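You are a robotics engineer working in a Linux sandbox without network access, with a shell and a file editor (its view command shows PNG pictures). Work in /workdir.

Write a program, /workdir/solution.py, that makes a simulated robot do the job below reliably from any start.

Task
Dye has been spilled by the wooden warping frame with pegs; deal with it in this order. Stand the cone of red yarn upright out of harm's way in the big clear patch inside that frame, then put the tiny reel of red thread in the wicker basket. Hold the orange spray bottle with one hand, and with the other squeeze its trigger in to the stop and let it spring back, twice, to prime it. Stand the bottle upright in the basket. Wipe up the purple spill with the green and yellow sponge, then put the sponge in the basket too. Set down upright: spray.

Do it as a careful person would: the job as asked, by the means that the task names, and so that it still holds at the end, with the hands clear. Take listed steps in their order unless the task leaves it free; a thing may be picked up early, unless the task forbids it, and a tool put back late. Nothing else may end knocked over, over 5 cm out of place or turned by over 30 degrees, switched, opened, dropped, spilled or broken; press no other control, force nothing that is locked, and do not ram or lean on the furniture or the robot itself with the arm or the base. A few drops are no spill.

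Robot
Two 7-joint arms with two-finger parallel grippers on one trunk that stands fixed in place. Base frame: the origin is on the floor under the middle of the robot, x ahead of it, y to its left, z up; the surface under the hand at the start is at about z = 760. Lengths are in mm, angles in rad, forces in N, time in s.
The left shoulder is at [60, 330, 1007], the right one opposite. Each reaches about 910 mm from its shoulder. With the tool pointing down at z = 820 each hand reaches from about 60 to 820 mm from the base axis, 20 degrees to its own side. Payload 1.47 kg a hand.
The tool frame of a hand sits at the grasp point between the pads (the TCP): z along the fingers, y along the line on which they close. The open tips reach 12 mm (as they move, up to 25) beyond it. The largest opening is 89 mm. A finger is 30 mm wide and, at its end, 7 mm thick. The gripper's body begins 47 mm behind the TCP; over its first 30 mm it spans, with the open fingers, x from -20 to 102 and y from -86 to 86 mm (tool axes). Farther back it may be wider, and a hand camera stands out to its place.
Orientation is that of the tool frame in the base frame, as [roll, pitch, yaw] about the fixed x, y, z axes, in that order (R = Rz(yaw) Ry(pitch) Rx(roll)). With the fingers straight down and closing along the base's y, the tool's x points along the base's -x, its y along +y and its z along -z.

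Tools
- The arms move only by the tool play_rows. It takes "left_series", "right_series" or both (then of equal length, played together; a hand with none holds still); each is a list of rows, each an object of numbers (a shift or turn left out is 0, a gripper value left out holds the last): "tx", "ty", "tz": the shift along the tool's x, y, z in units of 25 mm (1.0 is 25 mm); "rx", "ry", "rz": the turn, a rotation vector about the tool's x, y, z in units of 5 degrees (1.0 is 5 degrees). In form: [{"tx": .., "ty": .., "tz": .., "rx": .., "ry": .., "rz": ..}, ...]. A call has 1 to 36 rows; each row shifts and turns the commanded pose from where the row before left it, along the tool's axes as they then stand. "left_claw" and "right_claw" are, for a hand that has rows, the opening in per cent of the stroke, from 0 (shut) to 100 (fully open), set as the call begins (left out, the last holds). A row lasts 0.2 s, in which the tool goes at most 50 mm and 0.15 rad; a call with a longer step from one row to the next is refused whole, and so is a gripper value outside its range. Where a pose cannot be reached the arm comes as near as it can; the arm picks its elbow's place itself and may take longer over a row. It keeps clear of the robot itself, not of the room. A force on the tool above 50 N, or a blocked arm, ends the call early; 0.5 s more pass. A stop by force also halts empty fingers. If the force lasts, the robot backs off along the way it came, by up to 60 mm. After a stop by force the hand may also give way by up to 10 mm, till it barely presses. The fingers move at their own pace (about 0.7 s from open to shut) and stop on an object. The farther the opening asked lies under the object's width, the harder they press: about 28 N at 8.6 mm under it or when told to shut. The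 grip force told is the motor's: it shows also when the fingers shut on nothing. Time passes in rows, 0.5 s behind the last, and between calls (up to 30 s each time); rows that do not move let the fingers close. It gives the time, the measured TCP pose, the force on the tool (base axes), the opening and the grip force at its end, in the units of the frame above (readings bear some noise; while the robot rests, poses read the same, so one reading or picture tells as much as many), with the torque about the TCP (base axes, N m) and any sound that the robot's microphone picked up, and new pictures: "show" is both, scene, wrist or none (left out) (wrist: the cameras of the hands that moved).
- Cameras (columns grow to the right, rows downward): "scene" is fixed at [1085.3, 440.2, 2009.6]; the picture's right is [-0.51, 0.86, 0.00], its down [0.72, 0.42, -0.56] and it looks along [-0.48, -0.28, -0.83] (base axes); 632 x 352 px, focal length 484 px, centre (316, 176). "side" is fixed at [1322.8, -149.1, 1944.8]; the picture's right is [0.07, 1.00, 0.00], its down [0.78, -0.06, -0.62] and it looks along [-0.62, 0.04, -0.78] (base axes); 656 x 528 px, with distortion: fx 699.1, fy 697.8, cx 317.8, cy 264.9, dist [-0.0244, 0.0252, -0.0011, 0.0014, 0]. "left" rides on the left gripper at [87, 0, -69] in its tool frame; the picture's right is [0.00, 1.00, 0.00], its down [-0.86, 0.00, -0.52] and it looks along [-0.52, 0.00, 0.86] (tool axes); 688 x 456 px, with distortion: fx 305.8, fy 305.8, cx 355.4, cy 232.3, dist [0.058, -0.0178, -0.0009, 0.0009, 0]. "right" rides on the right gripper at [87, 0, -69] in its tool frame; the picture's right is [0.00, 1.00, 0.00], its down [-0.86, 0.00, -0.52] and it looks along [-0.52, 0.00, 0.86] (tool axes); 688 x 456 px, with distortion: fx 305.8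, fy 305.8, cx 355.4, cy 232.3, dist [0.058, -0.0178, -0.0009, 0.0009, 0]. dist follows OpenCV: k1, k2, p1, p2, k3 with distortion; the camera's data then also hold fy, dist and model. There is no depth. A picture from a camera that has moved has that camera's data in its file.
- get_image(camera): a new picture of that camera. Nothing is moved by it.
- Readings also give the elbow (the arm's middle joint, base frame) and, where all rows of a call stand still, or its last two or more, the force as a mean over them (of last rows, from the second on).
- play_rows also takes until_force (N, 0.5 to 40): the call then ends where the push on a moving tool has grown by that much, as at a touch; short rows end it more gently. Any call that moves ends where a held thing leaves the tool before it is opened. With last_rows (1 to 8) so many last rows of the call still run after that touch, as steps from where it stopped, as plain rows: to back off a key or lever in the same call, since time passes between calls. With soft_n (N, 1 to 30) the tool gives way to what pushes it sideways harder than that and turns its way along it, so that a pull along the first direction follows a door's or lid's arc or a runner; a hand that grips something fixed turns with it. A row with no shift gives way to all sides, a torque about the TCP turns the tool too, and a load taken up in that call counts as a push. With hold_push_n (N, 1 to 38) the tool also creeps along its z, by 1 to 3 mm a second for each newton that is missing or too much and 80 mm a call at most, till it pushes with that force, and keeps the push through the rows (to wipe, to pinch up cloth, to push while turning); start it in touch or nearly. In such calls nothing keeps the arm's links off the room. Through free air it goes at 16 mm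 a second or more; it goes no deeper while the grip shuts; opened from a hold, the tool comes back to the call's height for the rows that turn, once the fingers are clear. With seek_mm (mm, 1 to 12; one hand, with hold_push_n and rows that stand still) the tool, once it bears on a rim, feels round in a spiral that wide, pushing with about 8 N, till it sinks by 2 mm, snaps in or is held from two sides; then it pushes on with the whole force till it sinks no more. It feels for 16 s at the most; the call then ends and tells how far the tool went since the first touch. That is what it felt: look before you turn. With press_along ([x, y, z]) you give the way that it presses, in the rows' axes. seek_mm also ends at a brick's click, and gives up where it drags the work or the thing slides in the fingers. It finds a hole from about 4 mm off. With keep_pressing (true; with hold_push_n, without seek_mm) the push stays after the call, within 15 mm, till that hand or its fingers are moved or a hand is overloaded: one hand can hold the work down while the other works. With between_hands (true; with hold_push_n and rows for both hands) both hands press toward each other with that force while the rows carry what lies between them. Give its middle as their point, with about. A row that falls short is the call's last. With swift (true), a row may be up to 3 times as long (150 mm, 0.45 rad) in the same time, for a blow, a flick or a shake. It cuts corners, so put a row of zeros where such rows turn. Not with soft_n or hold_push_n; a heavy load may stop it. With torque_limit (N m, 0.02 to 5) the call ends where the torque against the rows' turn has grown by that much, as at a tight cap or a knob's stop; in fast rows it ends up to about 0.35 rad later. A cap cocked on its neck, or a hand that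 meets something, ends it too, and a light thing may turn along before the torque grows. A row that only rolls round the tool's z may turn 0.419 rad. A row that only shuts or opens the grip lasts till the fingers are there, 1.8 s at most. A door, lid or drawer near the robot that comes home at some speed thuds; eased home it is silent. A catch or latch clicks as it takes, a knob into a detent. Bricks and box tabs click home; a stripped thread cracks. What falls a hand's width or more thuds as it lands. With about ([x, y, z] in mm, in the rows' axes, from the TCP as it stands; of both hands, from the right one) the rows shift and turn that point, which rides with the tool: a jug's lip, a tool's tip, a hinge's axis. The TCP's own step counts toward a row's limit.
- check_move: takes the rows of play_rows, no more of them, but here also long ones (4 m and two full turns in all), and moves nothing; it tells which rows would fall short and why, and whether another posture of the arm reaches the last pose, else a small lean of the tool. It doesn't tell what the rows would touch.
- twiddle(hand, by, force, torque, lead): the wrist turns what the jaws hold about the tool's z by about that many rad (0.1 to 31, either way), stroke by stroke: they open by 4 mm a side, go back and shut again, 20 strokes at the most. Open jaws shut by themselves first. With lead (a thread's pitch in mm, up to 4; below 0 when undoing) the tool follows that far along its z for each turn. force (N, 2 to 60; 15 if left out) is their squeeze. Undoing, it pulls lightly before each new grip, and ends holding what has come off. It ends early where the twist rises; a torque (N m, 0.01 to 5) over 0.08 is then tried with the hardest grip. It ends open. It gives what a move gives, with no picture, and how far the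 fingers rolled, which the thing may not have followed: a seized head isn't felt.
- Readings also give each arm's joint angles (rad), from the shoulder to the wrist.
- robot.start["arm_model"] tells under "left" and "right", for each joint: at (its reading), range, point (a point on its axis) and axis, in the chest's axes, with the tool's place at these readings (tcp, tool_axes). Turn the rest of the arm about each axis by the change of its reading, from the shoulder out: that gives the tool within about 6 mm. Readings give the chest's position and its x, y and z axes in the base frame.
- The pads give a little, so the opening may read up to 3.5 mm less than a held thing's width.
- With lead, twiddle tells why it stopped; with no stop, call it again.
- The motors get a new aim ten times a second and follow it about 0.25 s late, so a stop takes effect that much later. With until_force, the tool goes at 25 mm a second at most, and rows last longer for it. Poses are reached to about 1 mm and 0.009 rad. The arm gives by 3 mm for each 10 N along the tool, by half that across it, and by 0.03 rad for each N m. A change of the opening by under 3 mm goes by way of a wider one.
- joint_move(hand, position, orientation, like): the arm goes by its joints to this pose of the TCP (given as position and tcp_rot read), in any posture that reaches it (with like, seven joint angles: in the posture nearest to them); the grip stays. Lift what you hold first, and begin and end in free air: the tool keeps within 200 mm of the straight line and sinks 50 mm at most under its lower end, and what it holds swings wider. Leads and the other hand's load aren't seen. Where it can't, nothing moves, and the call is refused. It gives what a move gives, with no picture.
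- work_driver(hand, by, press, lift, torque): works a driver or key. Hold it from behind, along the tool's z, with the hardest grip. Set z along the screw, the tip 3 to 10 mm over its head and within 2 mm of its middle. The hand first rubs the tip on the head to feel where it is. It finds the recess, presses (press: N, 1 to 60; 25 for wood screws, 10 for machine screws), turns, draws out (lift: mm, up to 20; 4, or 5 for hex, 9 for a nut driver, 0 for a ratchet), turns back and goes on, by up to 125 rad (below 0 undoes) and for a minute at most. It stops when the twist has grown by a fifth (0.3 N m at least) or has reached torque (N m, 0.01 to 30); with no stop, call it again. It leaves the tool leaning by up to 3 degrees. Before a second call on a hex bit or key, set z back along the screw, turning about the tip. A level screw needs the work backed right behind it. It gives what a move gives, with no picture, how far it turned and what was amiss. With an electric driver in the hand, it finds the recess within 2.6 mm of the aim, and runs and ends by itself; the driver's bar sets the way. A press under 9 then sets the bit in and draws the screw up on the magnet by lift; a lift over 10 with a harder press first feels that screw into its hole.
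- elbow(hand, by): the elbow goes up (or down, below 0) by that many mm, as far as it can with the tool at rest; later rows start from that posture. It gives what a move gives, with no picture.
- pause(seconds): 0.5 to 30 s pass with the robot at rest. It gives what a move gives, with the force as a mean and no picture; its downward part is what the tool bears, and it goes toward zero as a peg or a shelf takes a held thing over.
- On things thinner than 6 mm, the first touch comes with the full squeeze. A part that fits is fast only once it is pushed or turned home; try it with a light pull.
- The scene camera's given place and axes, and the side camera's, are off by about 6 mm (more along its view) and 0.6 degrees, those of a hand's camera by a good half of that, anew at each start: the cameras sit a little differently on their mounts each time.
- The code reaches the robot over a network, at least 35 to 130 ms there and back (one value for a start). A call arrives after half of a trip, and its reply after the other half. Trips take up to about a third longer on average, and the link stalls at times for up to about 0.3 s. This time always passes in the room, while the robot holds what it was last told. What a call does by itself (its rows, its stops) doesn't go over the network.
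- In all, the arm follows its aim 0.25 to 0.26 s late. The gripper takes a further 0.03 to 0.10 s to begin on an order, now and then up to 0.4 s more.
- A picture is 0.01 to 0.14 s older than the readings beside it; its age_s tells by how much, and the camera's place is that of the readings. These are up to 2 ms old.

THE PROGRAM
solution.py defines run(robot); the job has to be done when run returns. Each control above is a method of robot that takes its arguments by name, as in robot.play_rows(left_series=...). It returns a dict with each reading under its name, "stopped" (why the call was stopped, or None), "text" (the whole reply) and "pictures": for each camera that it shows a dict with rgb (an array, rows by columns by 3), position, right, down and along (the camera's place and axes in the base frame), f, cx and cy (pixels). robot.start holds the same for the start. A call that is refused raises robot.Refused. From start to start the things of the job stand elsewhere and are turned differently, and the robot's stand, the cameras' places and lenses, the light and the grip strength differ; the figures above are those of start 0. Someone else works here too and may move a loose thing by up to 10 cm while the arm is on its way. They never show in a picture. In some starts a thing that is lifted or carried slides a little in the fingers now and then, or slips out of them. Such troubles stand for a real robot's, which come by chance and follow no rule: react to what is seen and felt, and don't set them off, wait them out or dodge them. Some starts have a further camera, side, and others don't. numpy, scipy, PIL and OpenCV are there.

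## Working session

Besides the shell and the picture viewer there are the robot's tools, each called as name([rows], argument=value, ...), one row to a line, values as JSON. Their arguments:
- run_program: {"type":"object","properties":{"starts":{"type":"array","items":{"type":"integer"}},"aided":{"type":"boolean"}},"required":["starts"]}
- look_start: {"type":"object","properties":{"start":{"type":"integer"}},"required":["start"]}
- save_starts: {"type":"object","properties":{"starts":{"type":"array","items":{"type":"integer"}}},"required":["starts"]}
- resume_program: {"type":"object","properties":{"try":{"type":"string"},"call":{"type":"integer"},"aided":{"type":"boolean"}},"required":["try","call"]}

Start 0 reads:
clock: 0.0
left_position: [465.2, 184.8, 1070.0]
left_tcp_rot: [-3.142, 0.0, -3.141]
left_contact_force: [0.1, 0.3, -0.1]
left_moment: [-0.06, 0.02, -0.02]
left_gripper_width: 89.0
left_grasp_force: 0.1
left_joint angles: [1.77, -0.532, -1.115, 1.901, -0.475, 1.503, -2.391]
left_elbow: [132.8, 447.5, 1270.3]
right_position: [445.5, -224.7, 1070.7]
right_tcp_rot: [3.142, 0.0, 3.141]
right_contact_force: [0.6, 1.1, -0.4]
right_moment: [-0.02, 0.0, -0.02]
right_gripper_width: 89.2
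right_grasp_force: 0.0
right_joint angles: [1.7, -0.726, -1.011, 1.981, -0.597, 1.597, -2.332]
right_elbow: [126.3, -495.1, 1240.4]
chest position: [-0.0, -0.0, 1007.0]
chest axes: [[1.0, -0.0002, 0.0], [0.0002, 1.0, 0.0], [0.0, 0.0, 1.0]]
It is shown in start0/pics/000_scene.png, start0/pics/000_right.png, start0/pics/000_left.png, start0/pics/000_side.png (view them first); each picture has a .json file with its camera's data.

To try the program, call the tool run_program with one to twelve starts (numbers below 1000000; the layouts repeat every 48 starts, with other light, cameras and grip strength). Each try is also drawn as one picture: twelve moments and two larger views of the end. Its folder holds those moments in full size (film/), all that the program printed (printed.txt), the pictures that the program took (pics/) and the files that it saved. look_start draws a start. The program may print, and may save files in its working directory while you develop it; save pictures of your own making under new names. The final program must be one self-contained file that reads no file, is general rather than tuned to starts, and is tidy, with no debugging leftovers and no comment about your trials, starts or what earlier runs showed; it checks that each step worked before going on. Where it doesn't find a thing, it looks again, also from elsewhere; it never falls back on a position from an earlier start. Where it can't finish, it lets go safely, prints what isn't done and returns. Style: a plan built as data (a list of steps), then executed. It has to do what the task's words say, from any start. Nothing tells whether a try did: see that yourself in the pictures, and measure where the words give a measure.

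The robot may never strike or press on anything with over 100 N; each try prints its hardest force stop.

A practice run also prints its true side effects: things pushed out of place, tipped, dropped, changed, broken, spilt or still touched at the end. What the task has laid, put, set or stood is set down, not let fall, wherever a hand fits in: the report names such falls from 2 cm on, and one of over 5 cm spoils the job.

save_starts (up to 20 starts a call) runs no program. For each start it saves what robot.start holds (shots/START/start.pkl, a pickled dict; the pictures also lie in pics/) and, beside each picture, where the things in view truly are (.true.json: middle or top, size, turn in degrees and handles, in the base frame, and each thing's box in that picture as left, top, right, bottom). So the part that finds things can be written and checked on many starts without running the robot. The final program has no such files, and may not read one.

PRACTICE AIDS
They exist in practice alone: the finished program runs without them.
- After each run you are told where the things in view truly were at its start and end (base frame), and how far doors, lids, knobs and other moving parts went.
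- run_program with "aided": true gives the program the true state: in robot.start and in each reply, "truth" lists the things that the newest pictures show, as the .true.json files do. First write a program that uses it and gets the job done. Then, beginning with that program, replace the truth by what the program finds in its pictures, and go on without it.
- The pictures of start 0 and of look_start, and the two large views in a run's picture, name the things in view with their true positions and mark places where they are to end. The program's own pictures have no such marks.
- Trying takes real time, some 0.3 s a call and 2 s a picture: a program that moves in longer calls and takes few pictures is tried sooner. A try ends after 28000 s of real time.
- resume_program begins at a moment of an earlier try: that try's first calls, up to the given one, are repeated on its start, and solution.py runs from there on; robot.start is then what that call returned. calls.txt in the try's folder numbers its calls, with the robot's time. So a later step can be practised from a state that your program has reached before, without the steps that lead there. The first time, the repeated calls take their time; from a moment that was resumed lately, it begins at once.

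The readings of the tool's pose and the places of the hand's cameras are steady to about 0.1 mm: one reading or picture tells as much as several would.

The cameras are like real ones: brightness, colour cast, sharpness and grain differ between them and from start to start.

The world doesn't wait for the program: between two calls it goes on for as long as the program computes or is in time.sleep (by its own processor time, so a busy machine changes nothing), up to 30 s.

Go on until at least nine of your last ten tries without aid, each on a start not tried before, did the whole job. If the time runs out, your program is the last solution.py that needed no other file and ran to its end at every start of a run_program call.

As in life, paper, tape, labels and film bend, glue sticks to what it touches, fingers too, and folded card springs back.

```bash
cd /workdir; ls -laR . | head -50; cat start0/pics/*.json; nproc; free -g; python3 -c "import numpy, scipy, cv2, PIL; print(numpy.__version__, scipy.__version__, cv2.__version__, PIL.__version__)"; python3 --version; pip list 2>/dev/null
```

```text
.:
total 16
drwxr-xr-x  4 agent agent 4096 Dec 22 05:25 .
drwxr-xr-x 22 root  root  4096 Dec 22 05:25 ..
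drwxr-xr-x  2 agent agent 4096 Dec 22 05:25 pics
drwxr-xr-x  3 agent agent 4096 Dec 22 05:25 start0

./pics:
total 8
drwxr-xr-x 2 agent agent 4096 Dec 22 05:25 .
drwxr-xr-x 4 agent agent 4096 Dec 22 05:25 ..

./start0:
total 12
drwxr-xr-x 3 agent agent 4096 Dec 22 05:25 .
drwxr-xr-x 4 agent agent 4096 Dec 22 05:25 ..
drwxr-xr-x 2 agent agent 4096 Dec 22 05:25 pics

./start0/pics:
total 1872
drwxr-xr-x 2 agent agent   4096 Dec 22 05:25 .
drwxr-xr-x 3 agent agent   4096 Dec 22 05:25 ..
-rw-r--r-- 1 agent agent    272 Jan  1  1970 000_left.json
-rw-r--r-- 1 agent agent 542571 Jan  1  1970 000_left.png
-rw-r--r-- 1 agent agent    273 Jan  1  1970 000_right.json
-rw-r--r-- 1 agent agent 422193 Jan  1  1970 000_right.png
-rw-r--r-- 1 agent agent    196 Jan  1  1970 000_scene.json
-rw-r--r-- 1 agent agent 386812 Jan  1  1970 000_scene.png
-rw-r--r-- 1 agent agent    276 Jan  1  1970 000_side.json
-rw-r--r-- 1 agent agent 530153 Jan  1  1970 000_side.png
{"position": [379.0, 184.2, 1138.7], "right": [-0.0004, 1.0, -0.001], "down": [0.8551, 0.0009, 0.5184], "along": [0.5184, -0.0006, -0.8551], "f": 305.8, "cx": 355.4, "cy": 232.3, "fy": 305.8, "dist": [0.058, -0.0178, -0.0009, 0.0009, 0], "model": "radial", "age_s": 0.123}{"position": [358.6, -224.6, 1140.2], "right": [0.0001, 1.0, -0.0009], "down": [0.8557, 0.0004, 0.5176], "along": [0.5176, -0.0008, -0.8557], "f": 305.8, "cx": 355.4, "cy": 232.3, "fy": 305.8, "dist": [0.058, -0.0178, -0.0009, 0.0009, 0], "model": "radial", "age_s": 0.104}{"position": [1085.3, 440.2, 2009.6], "right": [-0.5054, 0.8629, 0.0], "down": [0.7154, 0.419, -0.5591], "along": [-0.4825, -0.2826, -0.8291], "f": 483.6, "cx": 316.0, "cy": 176.0, "age_s": 0.109}{"position": [1322.8, -149.1, 1944.8], "right": [0.0711, 0.9975, 0.0], "down": [0.7793, -0.0555, -0.6241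], "along": [-0.6226, 0.0444, -0.7813], "f": 699.1, "cx": 317.8, "cy": 264.9, "fy": 697.8, "dist": [-0.0244, 0.0252, -0.0011, 0.0014, 0], "model": "radial", "age_s": 0.125}2
               total        used        free      shared  buff/cache   available
Mem:               3           0           3           0           0           3
Swap:              0           0           0
2.3.5 1.16.1 4.12.0 12.3.0
Python 3.13.15
```

View /workdir/start0/pics/000_scene.png

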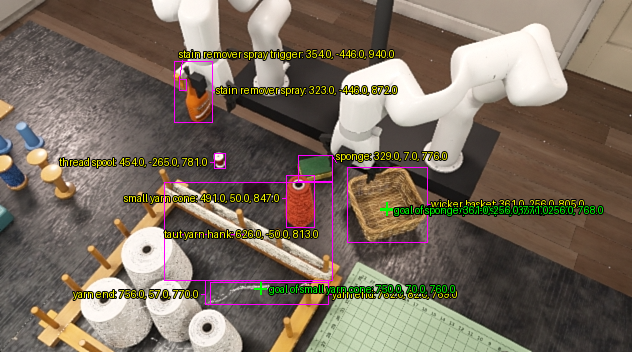

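View /workdir/start0/pics/000_side.png

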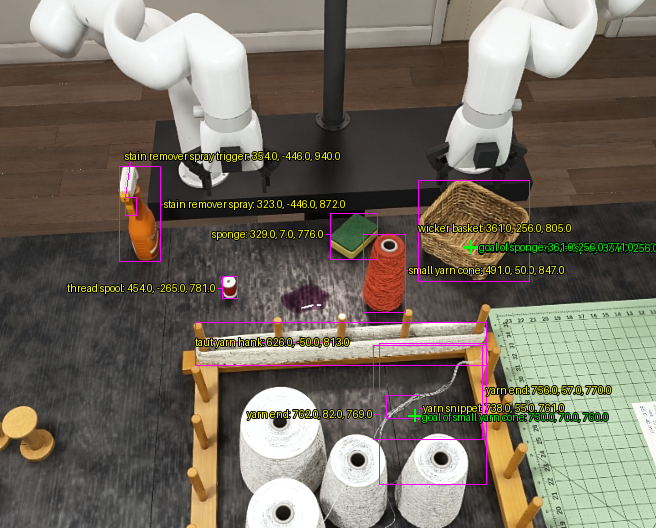

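View /workdir/start0/pics/000_left.png

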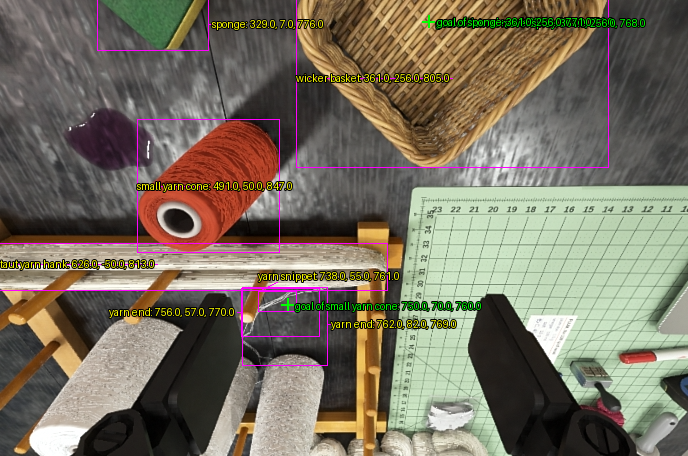

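View /workdir/start0/pics/000_right.png

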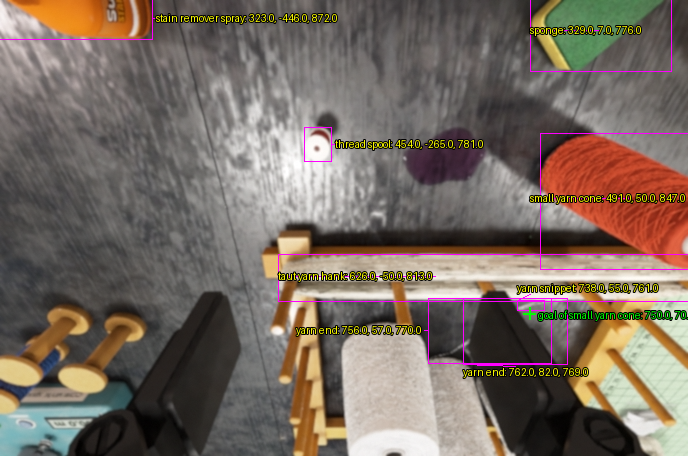

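save_starts(starts=[0,1,2,3,4,5,6,7,8,9,10,11,12,13,14,15,16,17,18,19])

```text
shots/0: start.pkl, pics/000_scene.true.json, pics/000_right.true.json, pics/000_left.true.json, pics/000_side.true.json
shots/1: start.pkl, pics/000_scene.true.json, pics/000_right.true.json, pics/000_left.true.json, pics/000_side.true.json
shots/2: start.pkl, pics/000_scene.true.json, pics/000_right.true.json, pics/000_left.true.json, pics/000_side.true.json
shots/3: start.pkl, pics/000_scene.true.json, pics/000_right.true.json, pics/000_left.true.json, pics/000_side.true.json
shots/4: start.pkl, pics/000_scene.true.json, pics/000_right.true.json, pics/000_left.true.json, pics/000_side.true.json
shots/5: start.pkl, pics/000_scene.true.json, pics/000_right.true.json, pics/000_left.true.json, pics/000_side.true.json
shots/6: start.pkl, pics/000_scene.true.json, pics/000_right.true.json, pics/000_left.true.json, pics/000_side.true.json
shots/7: start.pkl, pics/000_scene.true.json, pics/000_right.true.json, pics/000_left.true.json, pics/000_side.true.json
shots/8: start.pkl, pics/000_scene.true.json, pics/000_right.true.json, pics/000_left.true.json, pics/000_side.true.json
shots/9: start.pkl, pics/000_scene.true.json, pics/000_right.true.json, pics/000_left.true.json, pics/000_side.true.json
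shots/10: start.pkl, pics/000_scene.true.json, pics/000_right.true.json, pics/000_left.true.json, pics/000_side.true.json
shots/11: start.pkl, pics/000_scene.true.json, pics/000_right.true.json, pics/000_left.true.json, pics/000_side.true.json
shots/12: start.pkl, pics/000_scene.true.json, pics/000_right.true.json, pics/000_left.true.json, pics/000_side.true.json
shots/13: start.pkl, pics/000_scene.true.json, pics/000_right.true.json, pics/000_left.true.json, pics/000_side.true.json
shots/14: start.pkl, pics/000_scene.true.json, pics/000_right.true.json, pics/000_left.true.json, pics/000_side.true.json
shots/15: start.pkl, pics/000_scene.true.json, pics/000_right.true.json, pics/000_left.true.json, pics/000_side.true.json
shots/16: start.pkl, pics/000_scene.true.json, pics/000_right.true.json, pics/000_left.true.json, pics/000_side.true.json
shots/17: start.pkl, pics/000_scene.true.json, pics/000_right.true.json, pics/000_left.true.json, pics/000_side.true.json
shots/18: start.pkl, pics/000_scene.true.json, pics/000_right.true.json, pics/000_left.true.json, pics/000_side.true.json
shots/19: start.pkl, pics/000_scene.true.json, pics/000_right.true.json, pics/000_left.true.json, pics/000_side.true.json
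```

```bash
cd /workdir; ls -R shots/0 shots/1; cat shots/0/pics/000_scene.true.json; echo; python3 -c "
import pickle
s=pickle.load(open('shots/0/start.pkl','rb'))
for k,v in s.items():
    if k=='pictures':
        for c,p in v.items(): print(c,{a:(b if a!='rgb' else b.shape) for a,b in p.items()})
    else: print(k,repr(v))
"
```

```text
shots/0:
pics
start.pkl

shots/0/pics:
000_left.json
000_left.png
000_left.true.json
000_right.json
000_right.png
000_right.true.json
000_scene.json
000_scene.png
000_scene.true.json
000_side.json
000_side.png
000_side.true.json

shots/1:
pics
start.pkl

shots/1/pics:
000_left.json
000_left.png
000_left.true.json
000_right.json
000_right.png
000_right.true.json
000_scene.json
000_scene.png
000_scene.true.json
000_side.json
000_side.png
000_side.true.json
{"time_s": 0.0, "things": [{"name": "small yarn cone", "centre": [491.0, 50.0, 847.0], "size": [82.0, 82.0, 174.0], "yaw": -134.0, "tilt": 0, "foot_top_z": [760.0, 934.0], "box": [286, 175, 314, 227]}, {"name": "space inside the warping board", "top": [750.0, 70.0, 760.0], "size": [170.0, 140.0], "yaw": -90.0}, {"name": "thread spool", "centre": [454.0, -265.0, 781.0], "size": [28.0, 28.0, 43.0], "yaw": 68.0, "tilt": 0, "foot_top_z": [760.0, 803.0], "box": [214, 153, 225, 168]}, {"name": "wicker basket", "centre": [361.0, 256.0, 805.0], "size": [190.0, 190.0, 90.0], "yaw": -43.0, "tilt": 0, "foot_top_z": [760.0, 850.0], "box": [347, 167, 427, 242]}, {"name": "stain remover spray", "centre": [323.0, -446.0, 872.0], "size": [99.0, 52.0, 225.0], "yaw": 180.0, "tilt": 0, "foot_top_z": [760.0, 985.0], "box": [174, 61, 212, 122]}, {"name": "stain remover spray trigger", "centre": [354.0, -446.0, 940.0], "handles": [[361.0, -446.0, 935.0]], "moves": "turns", "axis": [0.0, 1.0, 0.0], "pivot":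 [350.0, -446.0, 963.0], "now": -0.0, "shut_open": [0.0, 20.0], "box": [179, 79, 186, 90]}, {"name": "basket", "top": [361.0, 256.0, 768.0], "size": [132.0, 132.0], "yaw": -43.0}, {"name": "sponge", "centre": [329.0, 7.0, 776.0], "corners": [[382.0, -3.0, 763.0], [318.0, 60.0, 777.0], [276.0, 17.0, 763.0], [340.0, -46.0, 763.0]], "top_z": 792.0, "box": [298, 155, 332, 181]}, {"name": "taut yarn hank", "centre": [626.0, -50.0, 813.0], "size": [550.0, 46.0, 46.0], "yaw": -90.0, "tilt": 0, "foot_top_z": [790.0, 836.0], "box": [164, 182, 332, 280]}, {"name": "yarn snippet", "centre": [738.0, 55.0, 761.0], "corners": [[761.0, 25.0, 761.0], [722.0, 89.0, 761.0], [719.0, 88.0, 761.0], [754.0, 22.0, 761.0]], "top_z": 763.0}, {"name": "yarn end", "centre": [762.0, 82.0, 769.0], "corners": [[884.0, 16.0, 761.0], [630.0, 224.0, 790.0], [630.0, 224.0, 790.0], [832.0, -22.0, 760.0]], "top_z": 794.0, "box": [210, 282, 328, 304]}, {"name": "yarn end", "centre": [756.0, 57.0, 770.0], "corners": [[887.0, -108.0, 800.0], [640.0, 220.0, 790.0], [630.0, 220.0, 790.0], [887.0, -108.0, 800.0]], "top_z": 800.0, "box": [205, 280, 328, 304]}]}
stopped None
text 'clock: 0.0\nleft_position: [465.2, 184.8, 1070.0]\nleft_tcp_rot: [-3.142, 0.0, -3.141]\nleft_contact_force: [0.1, 0.3, -0.1]\nleft_moment: [-0.06, 0.02, -0.02]\nleft_gripper_width: 89.0\nleft_grasp_force: 0.1\nleft_joint angles: [1.77, -0.532, -1.115, 1.901, -0.475, 1.503, -2.391]\nleft_elbow: [132.8, 447.5, 1270.3]\nright_position: [445.5, -224.7, 1070.7]\nright_tcp_rot: [3.142, 0.0, 3.141]\nright_contact_force: [0.6, 1.1, -0.4]\nright_moment: [-0.02, 0.0, -0.02]\nright_gripper_width: 89.2\nright_grasp_force: 0.0\nright_joint angles: [1.7, -0.726, -1.011, 1.981, -0.597, 1.597, -2.332]\nright_elbow: [126.3, -495.1, 1240.4]\nchest position: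 [-0.0, -0.0, 1007.0]\nchest axes: [[1.0, -0.0002, 0.0], [0.0002, 1.0, 0.0], [0.0, 0.0, 1.0]]'
clock 0.0
left_position [465.2, 184.8, 1070.0]
left_tcp_rot [-3.142, 0.0, -3.141]
left_contact_force [0.1, 0.3, -0.1]
left_moment [-0.06, 0.02, -0.02]
left_gripper_width 89.0
left_grasp_force 0.1
left_joint angles [1.77, -0.532, -1.115, 1.901, -0.475, 1.503, -2.391]
left_elbow [132.8, 447.5, 1270.3]
right_position [445.5, -224.7, 1070.7]
right_tcp_rot [3.142, 0.0, 3.141]
right_contact_force [0.6, 1.1, -0.4]
right_moment [-0.02, 0.0, -0.02]
right_gripper_width 89.2
right_grasp_force 0.0
right_joint angles [1.7, -0.726, -1.011, 1.981, -0.597, 1.597, -2.332]
right_elbow [126.3, -495.1, 1240.4]
chest position [-0.0, -0.0, 1007.0]
chest axes [[1.0, -0.0002, 0.0], [0.0002, 1.0, 0.0], [0.0, 0.0, 1.0]]
scene {'position': array([1085.3,  440.2, 2009.6]), 'right': array([-0.5054,  0.8629,  0.    ]), 'down': array([ 0.7154,  0.419 , -0.5591]), 'along': array([-0.4825, -0.2826, -0.8291]), 'f': 483.6, 'cx': 316.0, 'cy': 176.0, 'age_s': 0.109, 'rgb': (352, 632, 3)}
right {'position': array([ 358.6, -224.6, 1140.2]), 'right': array([ 1.e-04,  1.e+00, -9.e-04]), 'down': array([8.557e-01, 4.000e-04, 5.176e-01]), 'along': array([ 5.176e-01, -8.000e-04, -8.557e-01]), 'f': 305.8, 'cx': 355.4, 'cy': 232.3, 'fy': 305.8, 'dist': array([ 0.058 , -0.0178, -0.0009,  0.0009,  0.    ]), 'model': 'radial', 'age_s': 0.104, 'rgb': (456, 688, 3)}
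left {'position': array([ 379. ,  184.2, 1138.7]), 'right': array([-4.e-04,  1.e+00, -1.e-03]), 'down': array([0.8551, 0.0009, 0.5184]), 'along': array([ 5.184e-01, -6.000e-04, -8.551e-01]), 'f': 305.8, 'cx': 355.4, 'cy': 232.3, 'fy': 305.8, 'dist': array([ 0.058 , -0.0178, -0.0009,  0.0009,  0.    ]), 'model': 'radial', 'age_s': 0.123, 'rgb': (456, 688, 3)}
side {'position': array([1322.8, -149.1, 1944.8]), 'right': array([0.0711, 0.9975, 0.    ]), 'down': array([ 0.7793, -0.0555, -0.6241]), 'along': array([-0.6226,  0.0444, -0.7813]), 'f': 699.1, 'cx': 317.8, 'cy': 264.9, 'fy': 697.8, 'dist': array([-0.0244,  0.0252, -0.0011,  0.0014,  0.    ]), 'model': 'radial', 'age_s': 0.125, 'rgb': (528, 656, 3)}
arm_model {'left': {'at': [1.76941, -0.53163, -1.11614, 1.89997, -0.47421, 1.5022, -2.39197], 'range': [[-3.05433, 3.05433], [-2.02458, 2.05949], [-3.05433, 3.05433], [-0.05236, 3.15905], [-3.05433, 3.05433], [-1.65806, 3.10669], [-3.05433, 3.05433]], 'point': [[60.0, 330.0, 0.0], [60.0, 330.0, 0.0], [89.3, 475.6, 252.6], [131.6, 446.8, 264.3], [409.3, 236.7, 309.8], [409.3, 236.7, 309.8], [465.0, 184.9, 212.8]], 'axis': [[0.0, 0.0, -1.0], [0.9803, -0.1974, 0.0], [-0.1001, -0.4969, -0.862], [0.5834, 0.6725, -0.4554], [-0.7304, 0.6797, 0.068], [0.6813, 0.732, 0.0003], [-0.0006, 0.0002, 1.0]], 'slides': [False, False, False, False, False, False, False], 'tcp': [465.1, 184.9, 63.0], 'tool_axes': [[-1.0, -0.0002, -0.0006], [-0.0002, 1.0, -0.0002], [0.0006, -0.0002, -1.0]]}, 'right': {'at': [1.7003, -0.72536, -1.01072, 1.98008, -0.59708, 1.59645, -2.33141], 'range': [[-3.05433, 3.05433], [-2.02458, 2.05949], [-3.05433, 3.05433], [-0.05236, 3.15905], [-3.05433, 3.05433], [-1.65806, 3.10669], [-3.05433, 3.05433]], 'point': [[60.0, -330.0, 0.0], [60.0, -330.0, 0.0], [85.1, -522.7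, 219.2], [126.5, -496.3, 237.7], [393.1, -279.6, 310.6], [393.1, -279.6, 310.6], [445.5, -224.6, 213.5]], 'axis': [[0.0, 0.0, 1.0], [-0.9916, -0.1292, 0.0], [0.0857, -0.6578, 0.7483], [-0.6087, 0.56, 0.5621], [0.6895, 0.7238, 0.0255], [-0.724, 0.6898, 0.0001], [-0.0001, -0.0001, -1.0]], 'slides': [False, False, False, False, False, False, False], 'tcp': [445.5, -224.6, 63.7], 'tool_axes': [[-1.0, 0.0005, 0.0001], [0.0005, 1.0, -0.0001], [-0.0001, -0.0001, -1.0]]}}
```

save_starts(starts=[20,21,22,23,24,25,26,27,28,29,30,31,32,33,34,35,36,37,38,39])

```text
shots/20: start.pkl, pics/000_scene.true.json, pics/000_right.true.json, pics/000_left.true.json, pics/000_side.true.json
shots/21: start.pkl, pics/000_scene.true.json, pics/000_right.true.json, pics/000_left.true.json, pics/000_side.true.json
shots/22: start.pkl, pics/000_scene.true.json, pics/000_right.true.json, pics/000_left.true.json, pics/000_side.true.json
shots/23: start.pkl, pics/000_scene.true.json, pics/000_right.true.json, pics/000_left.true.json, pics/000_side.true.json
shots/24: start.pkl, pics/000_scene.true.json, pics/000_right.true.json, pics/000_left.true.json, pics/000_side.true.json
shots/25: start.pkl, pics/000_scene.true.json, pics/000_right.true.json, pics/000_left.true.json, pics/000_side.true.json
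shots/26: start.pkl, pics/000_scene.true.json, pics/000_right.true.json, pics/000_left.true.json, pics/000_side.true.json
shots/27: start.pkl, pics/000_scene.true.json, pics/000_right.true.json, pics/000_left.true.json, pics/000_side.true.json
shots/28: start.pkl, pics/000_scene.true.json, pics/000_right.true.json, pics/000_left.true.json, pics/000_side.true.json
shots/29: start.pkl, pics/000_scene.true.json, pics/000_right.true.json, pics/000_left.true.json, pics/000_side.true.json
shots/30: start.pkl, pics/000_scene.true.json, pics/000_right.true.json, pics/000_left.true.json, pics/000_side.true.json
shots/31: start.pkl, pics/000_scene.true.json, pics/000_right.true.json, pics/000_left.true.json, pics/000_side.true.json
shots/32: start.pkl, pics/000_scene.true.json, pics/000_right.true.json, pics/000_left.true.json, pics/000_side.true.json
shots/33: start.pkl, pics/000_scene.true.json, pics/000_right.true.json, pics/000_left.true.json, pics/000_side.true.json
shots/34: start.pkl, pics/000_scene.true.json, pics/000_right.true.json, pics/000_left.true.json, pics/000_side.true.json
shots/35: start.pkl, pics/000_scene.true.json, pics/000_right.true.json, pics/000_left.true.json, pics/000_side.true.json
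shots/36: start.pkl, pics/000_scene.true.json, pics/000_right.true.json, pics/000_left.true.json, pics/000_side.true.json
shots/37: start.pkl, pics/000_scene.true.json, pics/000_right.true.json, pics/000_left.true.json, pics/000_side.true.json
shots/38: start.pkl, pics/000_scene.true.json, pics/000_right.true.json, pics/000_left.true.json, pics/000_side.true.json
shots/39: start.pkl, pics/000_scene.true.json, pics/000_right.true.json, pics/000_left.true.json, pics/000_side.true.json
```

save_starts(starts=[40,41,42,43,44,45,46,47,48,49,50,51,52,53,54,55,56,57,58,59])

```text
shots/40: start.pkl, pics/000_scene.true.json, pics/000_right.true.json, pics/000_left.true.json, pics/000_side.true.json
shots/41: start.pkl, pics/000_scene.true.json, pics/000_right.true.json, pics/000_left.true.json, pics/000_side.true.json
shots/42: start.pkl, pics/000_scene.true.json, pics/000_right.true.json, pics/000_left.true.json, pics/000_side.true.json
shots/43: start.pkl, pics/000_scene.true.json, pics/000_right.true.json, pics/000_left.true.json, pics/000_side.true.json
shots/44: start.pkl, pics/000_scene.true.json, pics/000_right.true.json, pics/000_left.true.json, pics/000_side.true.json
shots/45: start.pkl, pics/000_scene.true.json, pics/000_right.true.json, pics/000_left.true.json, pics/000_side.true.json
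shots/46: start.pkl, pics/000_scene.true.json, pics/000_right.true.json, pics/000_left.true.json, pics/000_side.true.json
shots/47: start.pkl, pics/000_scene.true.json, pics/000_right.true.json, pics/000_left.true.json, pics/000_side.true.json
shots/48: start.pkl, pics/000_scene.true.json, pics/000_right.true.json, pics/000_left.true.json, pics/000_side.true.json
shots/49: start.pkl, pics/000_scene.true.json, pics/000_right.true.json, pics/000_left.true.json, pics/000_side.true.json
shots/50: start.pkl, pics/000_scene.true.json, pics/000_right.true.json, pics/000_left.true.json, pics/000_side.true.json
shots/51: start.pkl, pics/000_scene.true.json, pics/000_right.true.json, pics/000_left.true.json, pics/000_side.true.json
shots/52: start.pkl, pics/000_scene.true.json, pics/000_right.true.json, pics/000_left.true.json, pics/000_side.true.json
shots/53: start.pkl, pics/000_scene.true.json, pics/000_right.true.json, pics/000_left.true.json, pics/000_side.true.json
shots/54: start.pkl, pics/000_scene.true.json, pics/000_right.true.json, pics/000_left.true.json, pics/000_side.true.json
shots/55: start.pkl, pics/000_scene.true.json, pics/000_right.true.json, pics/000_left.true.json, pics/000_side.true.json
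shots/56: start.pkl, pics/000_scene.true.json, pics/000_right.true.json, pics/000_left.true.json, pics/000_side.true.json
shots/57: start.pkl, pics/000_scene.true.json, pics/000_right.true.json, pics/000_left.true.json, pics/000_side.true.json
shots/58: start.pkl, pics/000_scene.true.json, pics/000_right.true.json, pics/000_left.true.json, pics/000_side.true.json
shots/59: start.pkl, pics/000_scene.true.json, pics/000_right.true.json, pics/000_left.true.json, pics/000_side.true.json
```

```bash
cd /workdir; mkdir -p dev; cat > dev/common.py <<'E'
import pickle, json, glob, numpy as np, os
def load(s):
    st=pickle.load(open(f'/workdir/shots/{s}/start.pkl','rb'))
    tr={}
    for f in glob.glob(f'/workdir/shots/{s}/pics/*.true.json'):
        for t in json.load(open(f))['things']:
            tr.setdefault(t['name'],t)
    return st,tr
E
cat > dev/list.py <<'E'
from common import *
names=set()
for s in range(60):
    st,tr=load(s)
    names|=set(tr)
    def g(n,k='centre'):
        t=tr.get(n)
        if not t: return '-'
        return ','.join(f'{v:.0f}' for v in t[k])+(f" y{t['yaw']:.0f}" if 'yaw' in t else '')
    print(s,'side' if 'side' in st['pictures'] else '    ','cone',g('small yarn cone'),'| goal',g('space inside the warping board','top'),'| sp',g('thread spool'),'| bk',g('wicker basket'),'| spray',g('stain remover spray'),'| spg',g('sponge'),'| hank',g('taut yarn hank'))
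print(names)
for n in names:
    print(n,set(str(load(s)[1].get(n,{}).get('size')) for s in range(60)))
E
cd dev; python3 list.py
```

```text
0 side cone 491,50,847 y-134 | goal 750,70,760 y-90 | sp 454,-265,781 y68 | bk 361,256,805 y-43 | spray 323,-446,872 y180 | spg 329,7,776 | hank 626,-50,813 y-90
1 side cone 412,-28,847 y103 | goal 800,120,760 y-90 | sp 506,-148,781 y-147 | bk 436,306,805 y69 | spray 397,-426,872 y-28 | spg 444,130,776 | hank -
2 side cone 481,14,847 y162 | goal 800,70,760 y-90 | sp 561,-248,781 y-158 | bk 410,232,805 y-100 | spray 494,-426,872 y-10 | spg 381,-44,776 | hank -
3 side cone 554,41,847 y-59 | goal 800,70,760 y-90 | sp 393,93,781 y64 | bk 383,254,805 y-180 | spray 476,-368,872 y63 | spg 411,-175,776 | hank 676,-50,813 y-90
4 side cone 439,61,847 y-135 | goal 750,120,760 y-90 | sp 291,-218,781 y-164 | bk 391,274,805 y-143 | spray 455,-392,872 y30 | spg 303,-66,776 | hank 626,0,813 y-90
5 side cone 464,99,847 y164 | goal 700,120,760 y-90 | sp 446,-178,781 y-61 | bk 350,308,805 y165 | spray 259,-203,782 y-38 | spg 288,58,776 | hank 576,0,813 y-90
6 side cone 475,-52,847 y2 | goal 750,20,760 y-90 | sp 280,-282,781 y-74 | bk 388,165,805 y175 | spray 425,-367,872 y81 | spg 328,-86,776 | hank 626,-100,813 y-90
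7 side cone 535,69,847 y-79 | goal 800,70,760 y-90 | sp 377,99,781 y-113 | bk 460,230,805 y-90 | spray 507,-261,872 y158 | spg 368,-55,776 | hank 676,-50,813 y-90
8 side cone 550,30,847 y-90 | goal 800,70,760 y-90 | sp 336,-339,781 y125 | bk 422,212,805 y-66 | spray 412,-218,872 y-145 | spg 400,-41,776 | hank -
9 side cone 514,45,847 y36 | goal 800,70,760 y-90 | sp 392,-236,781 y-146 | bk 431,238,805 y-104 | spray 373,-355,872 y15 | spg 400,-92,776 | hank -
10 side cone 442,43,847 y-108 | goal 750,70,760 y-90 | sp 404,-350,781 y-122 | bk 369,233,805 y105 | spray 400,-483,872 y66 | spg 299,-133,776 | hank 626,-50,813 y-90
11 side cone 500,30,847 y-90 | goal 750,70,760 y-90 | sp 369,-167,781 y-122 | bk 391,244,805 y-33 | spray 358,-336,872 y147 | spg 363,-33,776 | hank 626,-50,813 y-90
12 side cone 486,53,847 y175 | goal 750,70,760 y-90 | sp 396,-266,781 y118 | bk 406,251,805 y-179 | spray 318,-357,872 y-67 | spg 341,-122,776 | hank 626,-50,813 y-90
13 side cone 500,30,847 y-90 | goal 750,70,760 y-90 | sp 296,-312,781 y29 | bk 361,218,805 y-72 | spray 441,-292,872 y-65 | spg 301,-111,776 | hank 626,-50,813 y-90
14 side cone 466,63,847 y10 | goal 750,70,760 y-90 | sp 386,-211,781 y29 | bk 402,252,805 y166 | spray 456,-395,872 y-18 | spg 316,23,776 | hank 626,-50,813 y-90
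15 side cone 503,102,847 y-46 | goal 800,120,760 y-90 | sp 378,-141,781 y-139 | bk 450,308,805 y29 | spray 493,-236,872 y-112 | spg 395,22,776 | hank -
16 side cone 437,72,847 y-44 | goal 750,120,760 y-90 | sp 354,-259,781 y12 | bk 399,277,805 y-51 | spray 437,-234,872 y125 | spg 310,28,776 | hank 626,0,813 y-90
17 side cone 546,56,847 y-26 | goal 800,70,760 y-90 | sp 353,-121,781 y-97 | bk 460,230,805 y-90 | spray 518,-439,872 y123 | spg 351,-24,776 | hank -
18 side cone 299,-125,847 y88 | goal 700,70,760 y-90 | sp 250,84,781 y152 | bk 369,255,805 y-85 | spray 455,-231,872 y56 | spg 326,-2,776 | hank 576,-50,813 y-90
19 side cone 532,14,847 y148 | goal 800,70,760 y-90 | sp 376,-279,781 y134 | bk 461,257,805 y72 | spray 440,-247,872 y-96 | spg 382,-1,776 | hank 676,-50,813 y-90
20 side cone 465,9,847 y140 | goal 750,20,760 y-90 | sp 276,-93,781 y76 | bk 402,207,805 y99 | spray 488,-287,872 y159 | spg 355,-185,776 | hank 626,-100,813 y-90
21 side cone 447,70,847 y-26 | goal 700,120,760 y-90 | sp 265,-90,781 y34 | bk 343,273,805 y166 | spray 447,-380,872 y-43 | spg 300,24,776 | hank 576,0,813 y-90
22 side cone 453,-33,847 y155 | goal 700,20,760 y-90 | sp 315,-247,781 y-10 | bk 309,208,805 y49 | spray 315,-486,872 y85 | spg 327,-41,776 | hank 576,-100,813 y-90
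23 side cone 408,97,847 y-154 | goal 700,120,760 y-90 | sp 336,-34,781 y-161 | bk 354,299,805 y-117 | spray 383,-321,872 y-166 | spg 303,-135,776 | hank 576,0,813 y-90
24 side cone 490,11,847 y-163 | goal 750,70,760 y-90 | sp 329,-147,781 y-79 | bk 408,248,805 y-2 | spray 455,-348,872 y-90 | spg 311,42,776 | hank 626,-50,813 y-90
25 side cone 513,-41,847 y87 | goal 800,20,760 y-90 | sp 386,-330,781 y112 | bk 468,138,805 y102 | spray 506,-583,872 y156 | spg 397,-98,776 | hank 676,-100,813 y-90
26 side cone 401,105,847 y-21 | goal 700,120,760 y-90 | sp 266,-147,781 y36 | bk 313,276,805 y96 | spray 249,-289,872 y68 | spg 253,9,776 | hank 576,0,813 y-90
27 side cone 305,-114,847 y126 | goal 750,70,760 y-90 | sp 487,-214,781 y-152 | bk 379,201,805 y-99 | spray 315,-260,872 y-154 | spg 324,16,776 | hank 626,-50,813 y-90
28 side cone 536,3,847 y111 | goal 800,70,760 y-90 | sp 395,-329,781 y-141 | bk 437,239,805 y-131 | spray 465,-232,872 y-111 | spg 362,5,776 | hank 676,-50,813 y-90
29 side cone 528,-15,847 y-104 | goal 800,20,760 y-90 | sp 369,-80,781 y-138 | bk 444,177,805 y7 | spray 456,-540,872 y147 | spg 425,-271,776 | hank -
30 side cone 470,3,847 y38 | goal 750,20,760 y-90 | sp 456,-244,781 y144 | bk 353,203,805 y175 | spray 485,-532,872 y131 | spg 385,-247,776 | hank 626,-100,813 y-90
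31 side cone 423,42,847 y41 | goal 700,70,760 y-90 | sp 231,68,781 y-54 | bk 325,258,805 y28 | spray 286,-226,872 y30 | spg 291,-63,776 | hank 576,-50,813 y-90
32 side cone 526,26,847 y103 | goal 800,70,760 y-90 | sp 390,-122,781 y112 | bk 410,216,805 y167 | spray 401,-407,872 y159 | spg 399,15,776 | hank 676,-50,813 y-90
33 side cone 427,54,847 y-97 | goal 700,70,760 y-90 | sp 292,-59,781 y115 | bk 360,230,805 y-90 | spray 361,-327,872 y121 | spg 326,73,776 | hank 576,-50,813 y-90
34 side cone 507,20,847 y-112 | goal 800,70,760 y-90 | sp 468,-331,781 y63 | bk 381,218,805 y88 | spray 556,-374,872 y-39 | spg 384,-39,776 | hank -
35 side cone 475,24,847 y90 | goal 750,70,760 y-90 | sp 309,-288,781 y-16 | bk 354,228,805 y-167 | spray 452,-379,872 y-30 | spg 343,35,776 | hank 626,-50,813 y-90
36 side cone 550,30,847 y-90 | goal 800,70,760 y-90 | sp 337,-8,781 y5 | bk 420,236,805 y-146 | spray 399,-209,872 y-27 | spg 427,9,776 | hank 676,-50,813 y-90
37 side cone 455,35,847 y68 | goal 750,70,760 y-90 | sp 334,-257,781 y175 | bk 376,251,805 y80 | spray 469,-517,872 y112 | spg 311,32,776 | hank -
38 side cone 428,115,847 y-164 | goal 700,120,760 y-90 | sp 306,-299,781 y-143 | bk 312,308,805 y179 | spray 314,-95,872 y18 | spg 294,72,776 | hank 576,0,813 y-90
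39 side cone 455,16,847 y-160 | goal 700,70,760 y-90 | sp 437,-226,781 y-65 | bk 358,215,805 y11 | spray 443,-337,872 y70 | spg 329,-38,776 | hank 576,-50,813 y-90
40 side cone 500,54,847 y-151 | goal 750,70,760 y-90 | sp 400,-312,781 y158 | bk 351,260,805 y-179 | spray 480,-277,872 y71 | spg 327,28,776 | hank 626,-50,813 y-90
41 side cone 525,125,847 y-8 | goal 800,120,760 y-90 | sp 462,-191,781 y151 | bk 388,307,805 y-173 | spray 440,-316,872 y-178 | spg 388,-41,776 | hank 676,0,813 y-90
42 side cone 335,-167,847 y124 | goal 750,20,760 y-90 | sp 349,-257,781 y-173 | bk 347,199,805 y-168 | spray 441,-431,872 y33 | spg 494,14,776 | hank 626,-100,813 y-90
43 side cone 407,5,847 y-115 | goal 700,70,760 y-90 | sp 319,-173,781 y-173 | bk 347,201,805 y5 | spray 404,-322,872 y66 | spg 250,-170,776 | hank 576,-50,813 y-90
44 side cone 474,5,847 y111 | goal 750,70,760 y-90 | sp 302,-131,781 y47 | bk 350,216,805 y-6 | spray 418,-435,872 y-111 | spg 323,41,776 | hank 626,-50,813 y-90
45 side cone 499,102,847 y-32 | goal 800,120,760 y-90 | sp 459,-124,781 y9 | bk 392,309,805 y167 | spray 374,-283,872 y6 | spg 351,57,776 | hank 676,0,813 y-90
46 side cone 457,99,847 y-129 | goal 700,120,760 y-90 | sp 327,-218,781 y63 | bk 310,306,805 y161 | spray 318,-120,872 y167 | spg 313,83,776 | hank 576,0,813 y-90
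47 side cone 481,56,847 y-12 | goal 750,70,760 y-90 | sp 293,-112,781 y91 | bk 398,224,805 y85 | spray 455,-363,872 y-14 | spg 376,-4,776 | hank 626,-50,813 y-90
48 side cone 491,50,847 y-134 | goal 750,70,760 y-90 | sp 454,-265,781 y68 | bk 361,256,805 y-43 | spray 323,-446,872 y180 | spg 329,7,776 | hank 626,-50,813 y-90
49 side cone 412,-28,847 y103 | goal 800,120,760 y-90 | sp 506,-148,781 y-147 | bk 436,306,805 y69 | spray 397,-426,872 y-28 | spg 444,130,776 | hank 676,0,813 y-90
50 side cone 481,14,847 y162 | goal 800,70,760 y-90 | sp 561,-248,781 y-158 | bk 410,232,805 y-100 | spray 494,-426,872 y-10 | spg 381,-44,776 | hank 676,-50,813 y-90
51 side cone 554,41,847 y-59 | goal 800,70,760 y-90 | sp 393,93,781 y64 | bk 383,254,805 y-180 | spray 476,-368,872 y63 | spg 411,-175,776 | hank -
52 side cone 439,61,847 y-135 | goal 750,120,760 y-90 | sp 291,-218,781 y-164 | bk 391,274,805 y-143 | spray 455,-392,872 y30 | spg 303,-66,776 | hank 626,0,813 y-90
53 side cone 464,99,847 y164 | goal 700,120,760 y-90 | sp 446,-178,781 y-61 | bk 350,308,805 y165 | spray 259,-203,782 y-38 | spg 288,58,776 | hank 576,0,813 y-90
54 side cone 475,-52,847 y2 | goal 750,20,760 y-90 | sp 280,-282,781 y-74 | bk 388,165,805 y175 | spray 425,-367,872 y81 | spg 328,-86,776 | hank 626,-100,813 y-90
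55 side cone 535,69,847 y-79 | goal 800,70,760 y-90 | sp 377,99,781 y-113 | bk 460,230,805 y-90 | spray 507,-261,872 y158 | spg 368,-55,776 | hank -
56 side cone 550,30,847 y-90 | goal 800,70,760 y-90 | sp 336,-339,781 y124 | bk 422,212,805 y-66 | spray 412,-218,872 y-145 | spg 400,-41,776 | hank 676,-50,813 y-90
57 side cone 514,45,847 y36 | goal 800,70,760 y-90 | sp 392,-236,781 y-146 | bk 431,238,805 y-104 | spray 373,-355,872 y15 | spg 400,-92,776 | hank 676,-50,813 y-90
58 side cone 442,43,847 y-108 | goal 750,70,760 y-90 | sp 404,-350,781 y-122 | bk 369,233,805 y105 | spray 399,-483,872 y66 | spg 299,-133,776 | hank 626,-50,813 y-90
59 side cone 500,30,847 y-90 | goal 750,70,760 y-90 | sp 369,-167,781 y-122 | bk 391,244,805 y-33 | spray 358,-336,872 y147 | spg 363,-33,776 | hank 626,-50,813 y-90
{'small yarn cone', 'sponge', 'thread spool', 'yarn snippet', 'stain remover spray trigger', 'yarn end', 'stain remover spray', 'basket', 'taut yarn hank', 'wicker basket', 'space inside the warping board', 'yarn cone'}
small yarn cone {'[82.0, 82.0, 174.0]'}
sponge {'None'}
thread spool {'[28.0, 28.0, 43.0]'}
yarn snippet {'None'}
stain remover spray trigger {'None'}
yarn end {'None'}
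stain remover spray {'[99.0, 52.0, 225.0]'}
basket {'[132.0, 132.0]'}
taut yarn hank {'None', '[550.0, 46.0, 46.0]'}
wicker basket {'[190.0, 190.0, 90.0]'}
space inside the warping board {'[170.0, 140.0]'}
yarn cone {'None', '[150.0, 150.0, 174.0]'}
```

```bash
cd /workdir/dev; cat > mont.py <<'E'
from common import *
import cv2,sys
cam=sys.argv[1]; ss=[int(a) for a in sys.argv[3:]]
ims=[]
for s in ss:
    st,tr=load(s)
    im=st['pictures'][cam]['rgb'][:,:,::-1].copy()
    h,w=im.shape[:2]
    print(s,cam,w,h,st['pictures'][cam]['position'],st['pictures'][cam]['f'],st['pictures'][cam].get('model'))
    im=cv2.resize(im,(int(w*500/max(w,h*1.3)),int(h*500/max(w,h*1.3))),interpolation=cv2.INTER_AREA)
    c=np.zeros((385,500,3),np.uint8); c[:im.shape[0],:im.shape[1]]=im
    cv2.putText(c,str(s),(5,25),0,0.9,(0,255,255),2)
    ims.append(c)
while len(ims)%4: ims.append(np.zeros_like(ims[0]))
cv2.imwrite(sys.argv[2],np.vstack([np.hstack(ims[i:i+4]) for i in range(0,len(ims),4)]))
E
python3 mont.py side m_side.png $(seq 0 15); python3 mont.py scene m_scene.png $(seq 0 15)
```

```text
0 side 656 528 [1322.8 -149.1 1944.8] 699.1 radial
1 side 656 528 [ 823.4 1099.5 2213.6] 699.1 radial
2 side 656 528 [ 536.   756.9 1449.7] 517.2 radial
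3 side 656 528 [1498.7  248.7 1742.9] 699.1 radial
4 side 656 528 [ 980.4 1128.7 2104.5] 699.1 radial
5 side 656 528 [1071.3 -316.9 1473.7] 614.8 radial
6 side 656 528 [1717.6 -228.8 2080.9] 699.1 radial
7 side 656 528 [1438.5  233.3 1758.5] 699.1 radial
8 side 656 528 [1955.  -112.5 1772.1] 699.1 radial
9 side 656 528 [1019.3 -627.4 1446.9] 632.0 radial
10 side 656 528 [ 901.4 -845.  1435.1] 681.3 radial
11 side 656 528 [1353.  -189.1 1848.7] 699.1 radial
12 side 656 528 [ 607.3  848.6 1883.2] 699.1 radial
13 side 656 528 [1051.8 -430.5 1515.6] 550.0 radial
14 side 656 528 [1008.7  874.7 1688.3] 699.1 radial
15 side 656 528 [ 820.4 1105.6 1581.6] 699.1 radial
0 scene 632 352 [1085.3  440.2 2009.6] 483.6 None
1 scene 632 352 [1081.3  300.4 1665.6] 393.9 None
2 scene 632 352 [1187.2  199.4 1585.3] 387.2 None
3 scene 632 352 [ 969.3 -625.3 1530.8] 454.5 None
4 scene 632 352 [ 757.9  620.2 1600.2] 411.5 None
5 scene 632 352 [ 810.6  704.2 1436.4] 483.6 None
6 scene 632 352 [1090.2   92.4 1637.5] 373.1 None
7 scene 632 352 [ 836.7  503.6 1617.2] 451.6 None
8 scene 632 352 [1112.1  502.5 1406.5] 399.5 None
9 scene 632 352 [ 956.9  778.3 1852.9] 483.6 None
10 scene 632 352 [1462.1   32.  1847.3] 483.6 None
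11 scene 632 352 [1018.8  346.3 1602.8] 407.7 None
12 scene 632 352 [1087.2  423.9 1506.8] 427.2 None
13 scene 632 352 [1083.1  373.4 1515.5] 421.6 None
14 scene 632 352 [1055.8  119.1 1677.4] 380.7 None
15 scene 632 352 [1380.5 -586.5 1581.7] 483.6 None
```

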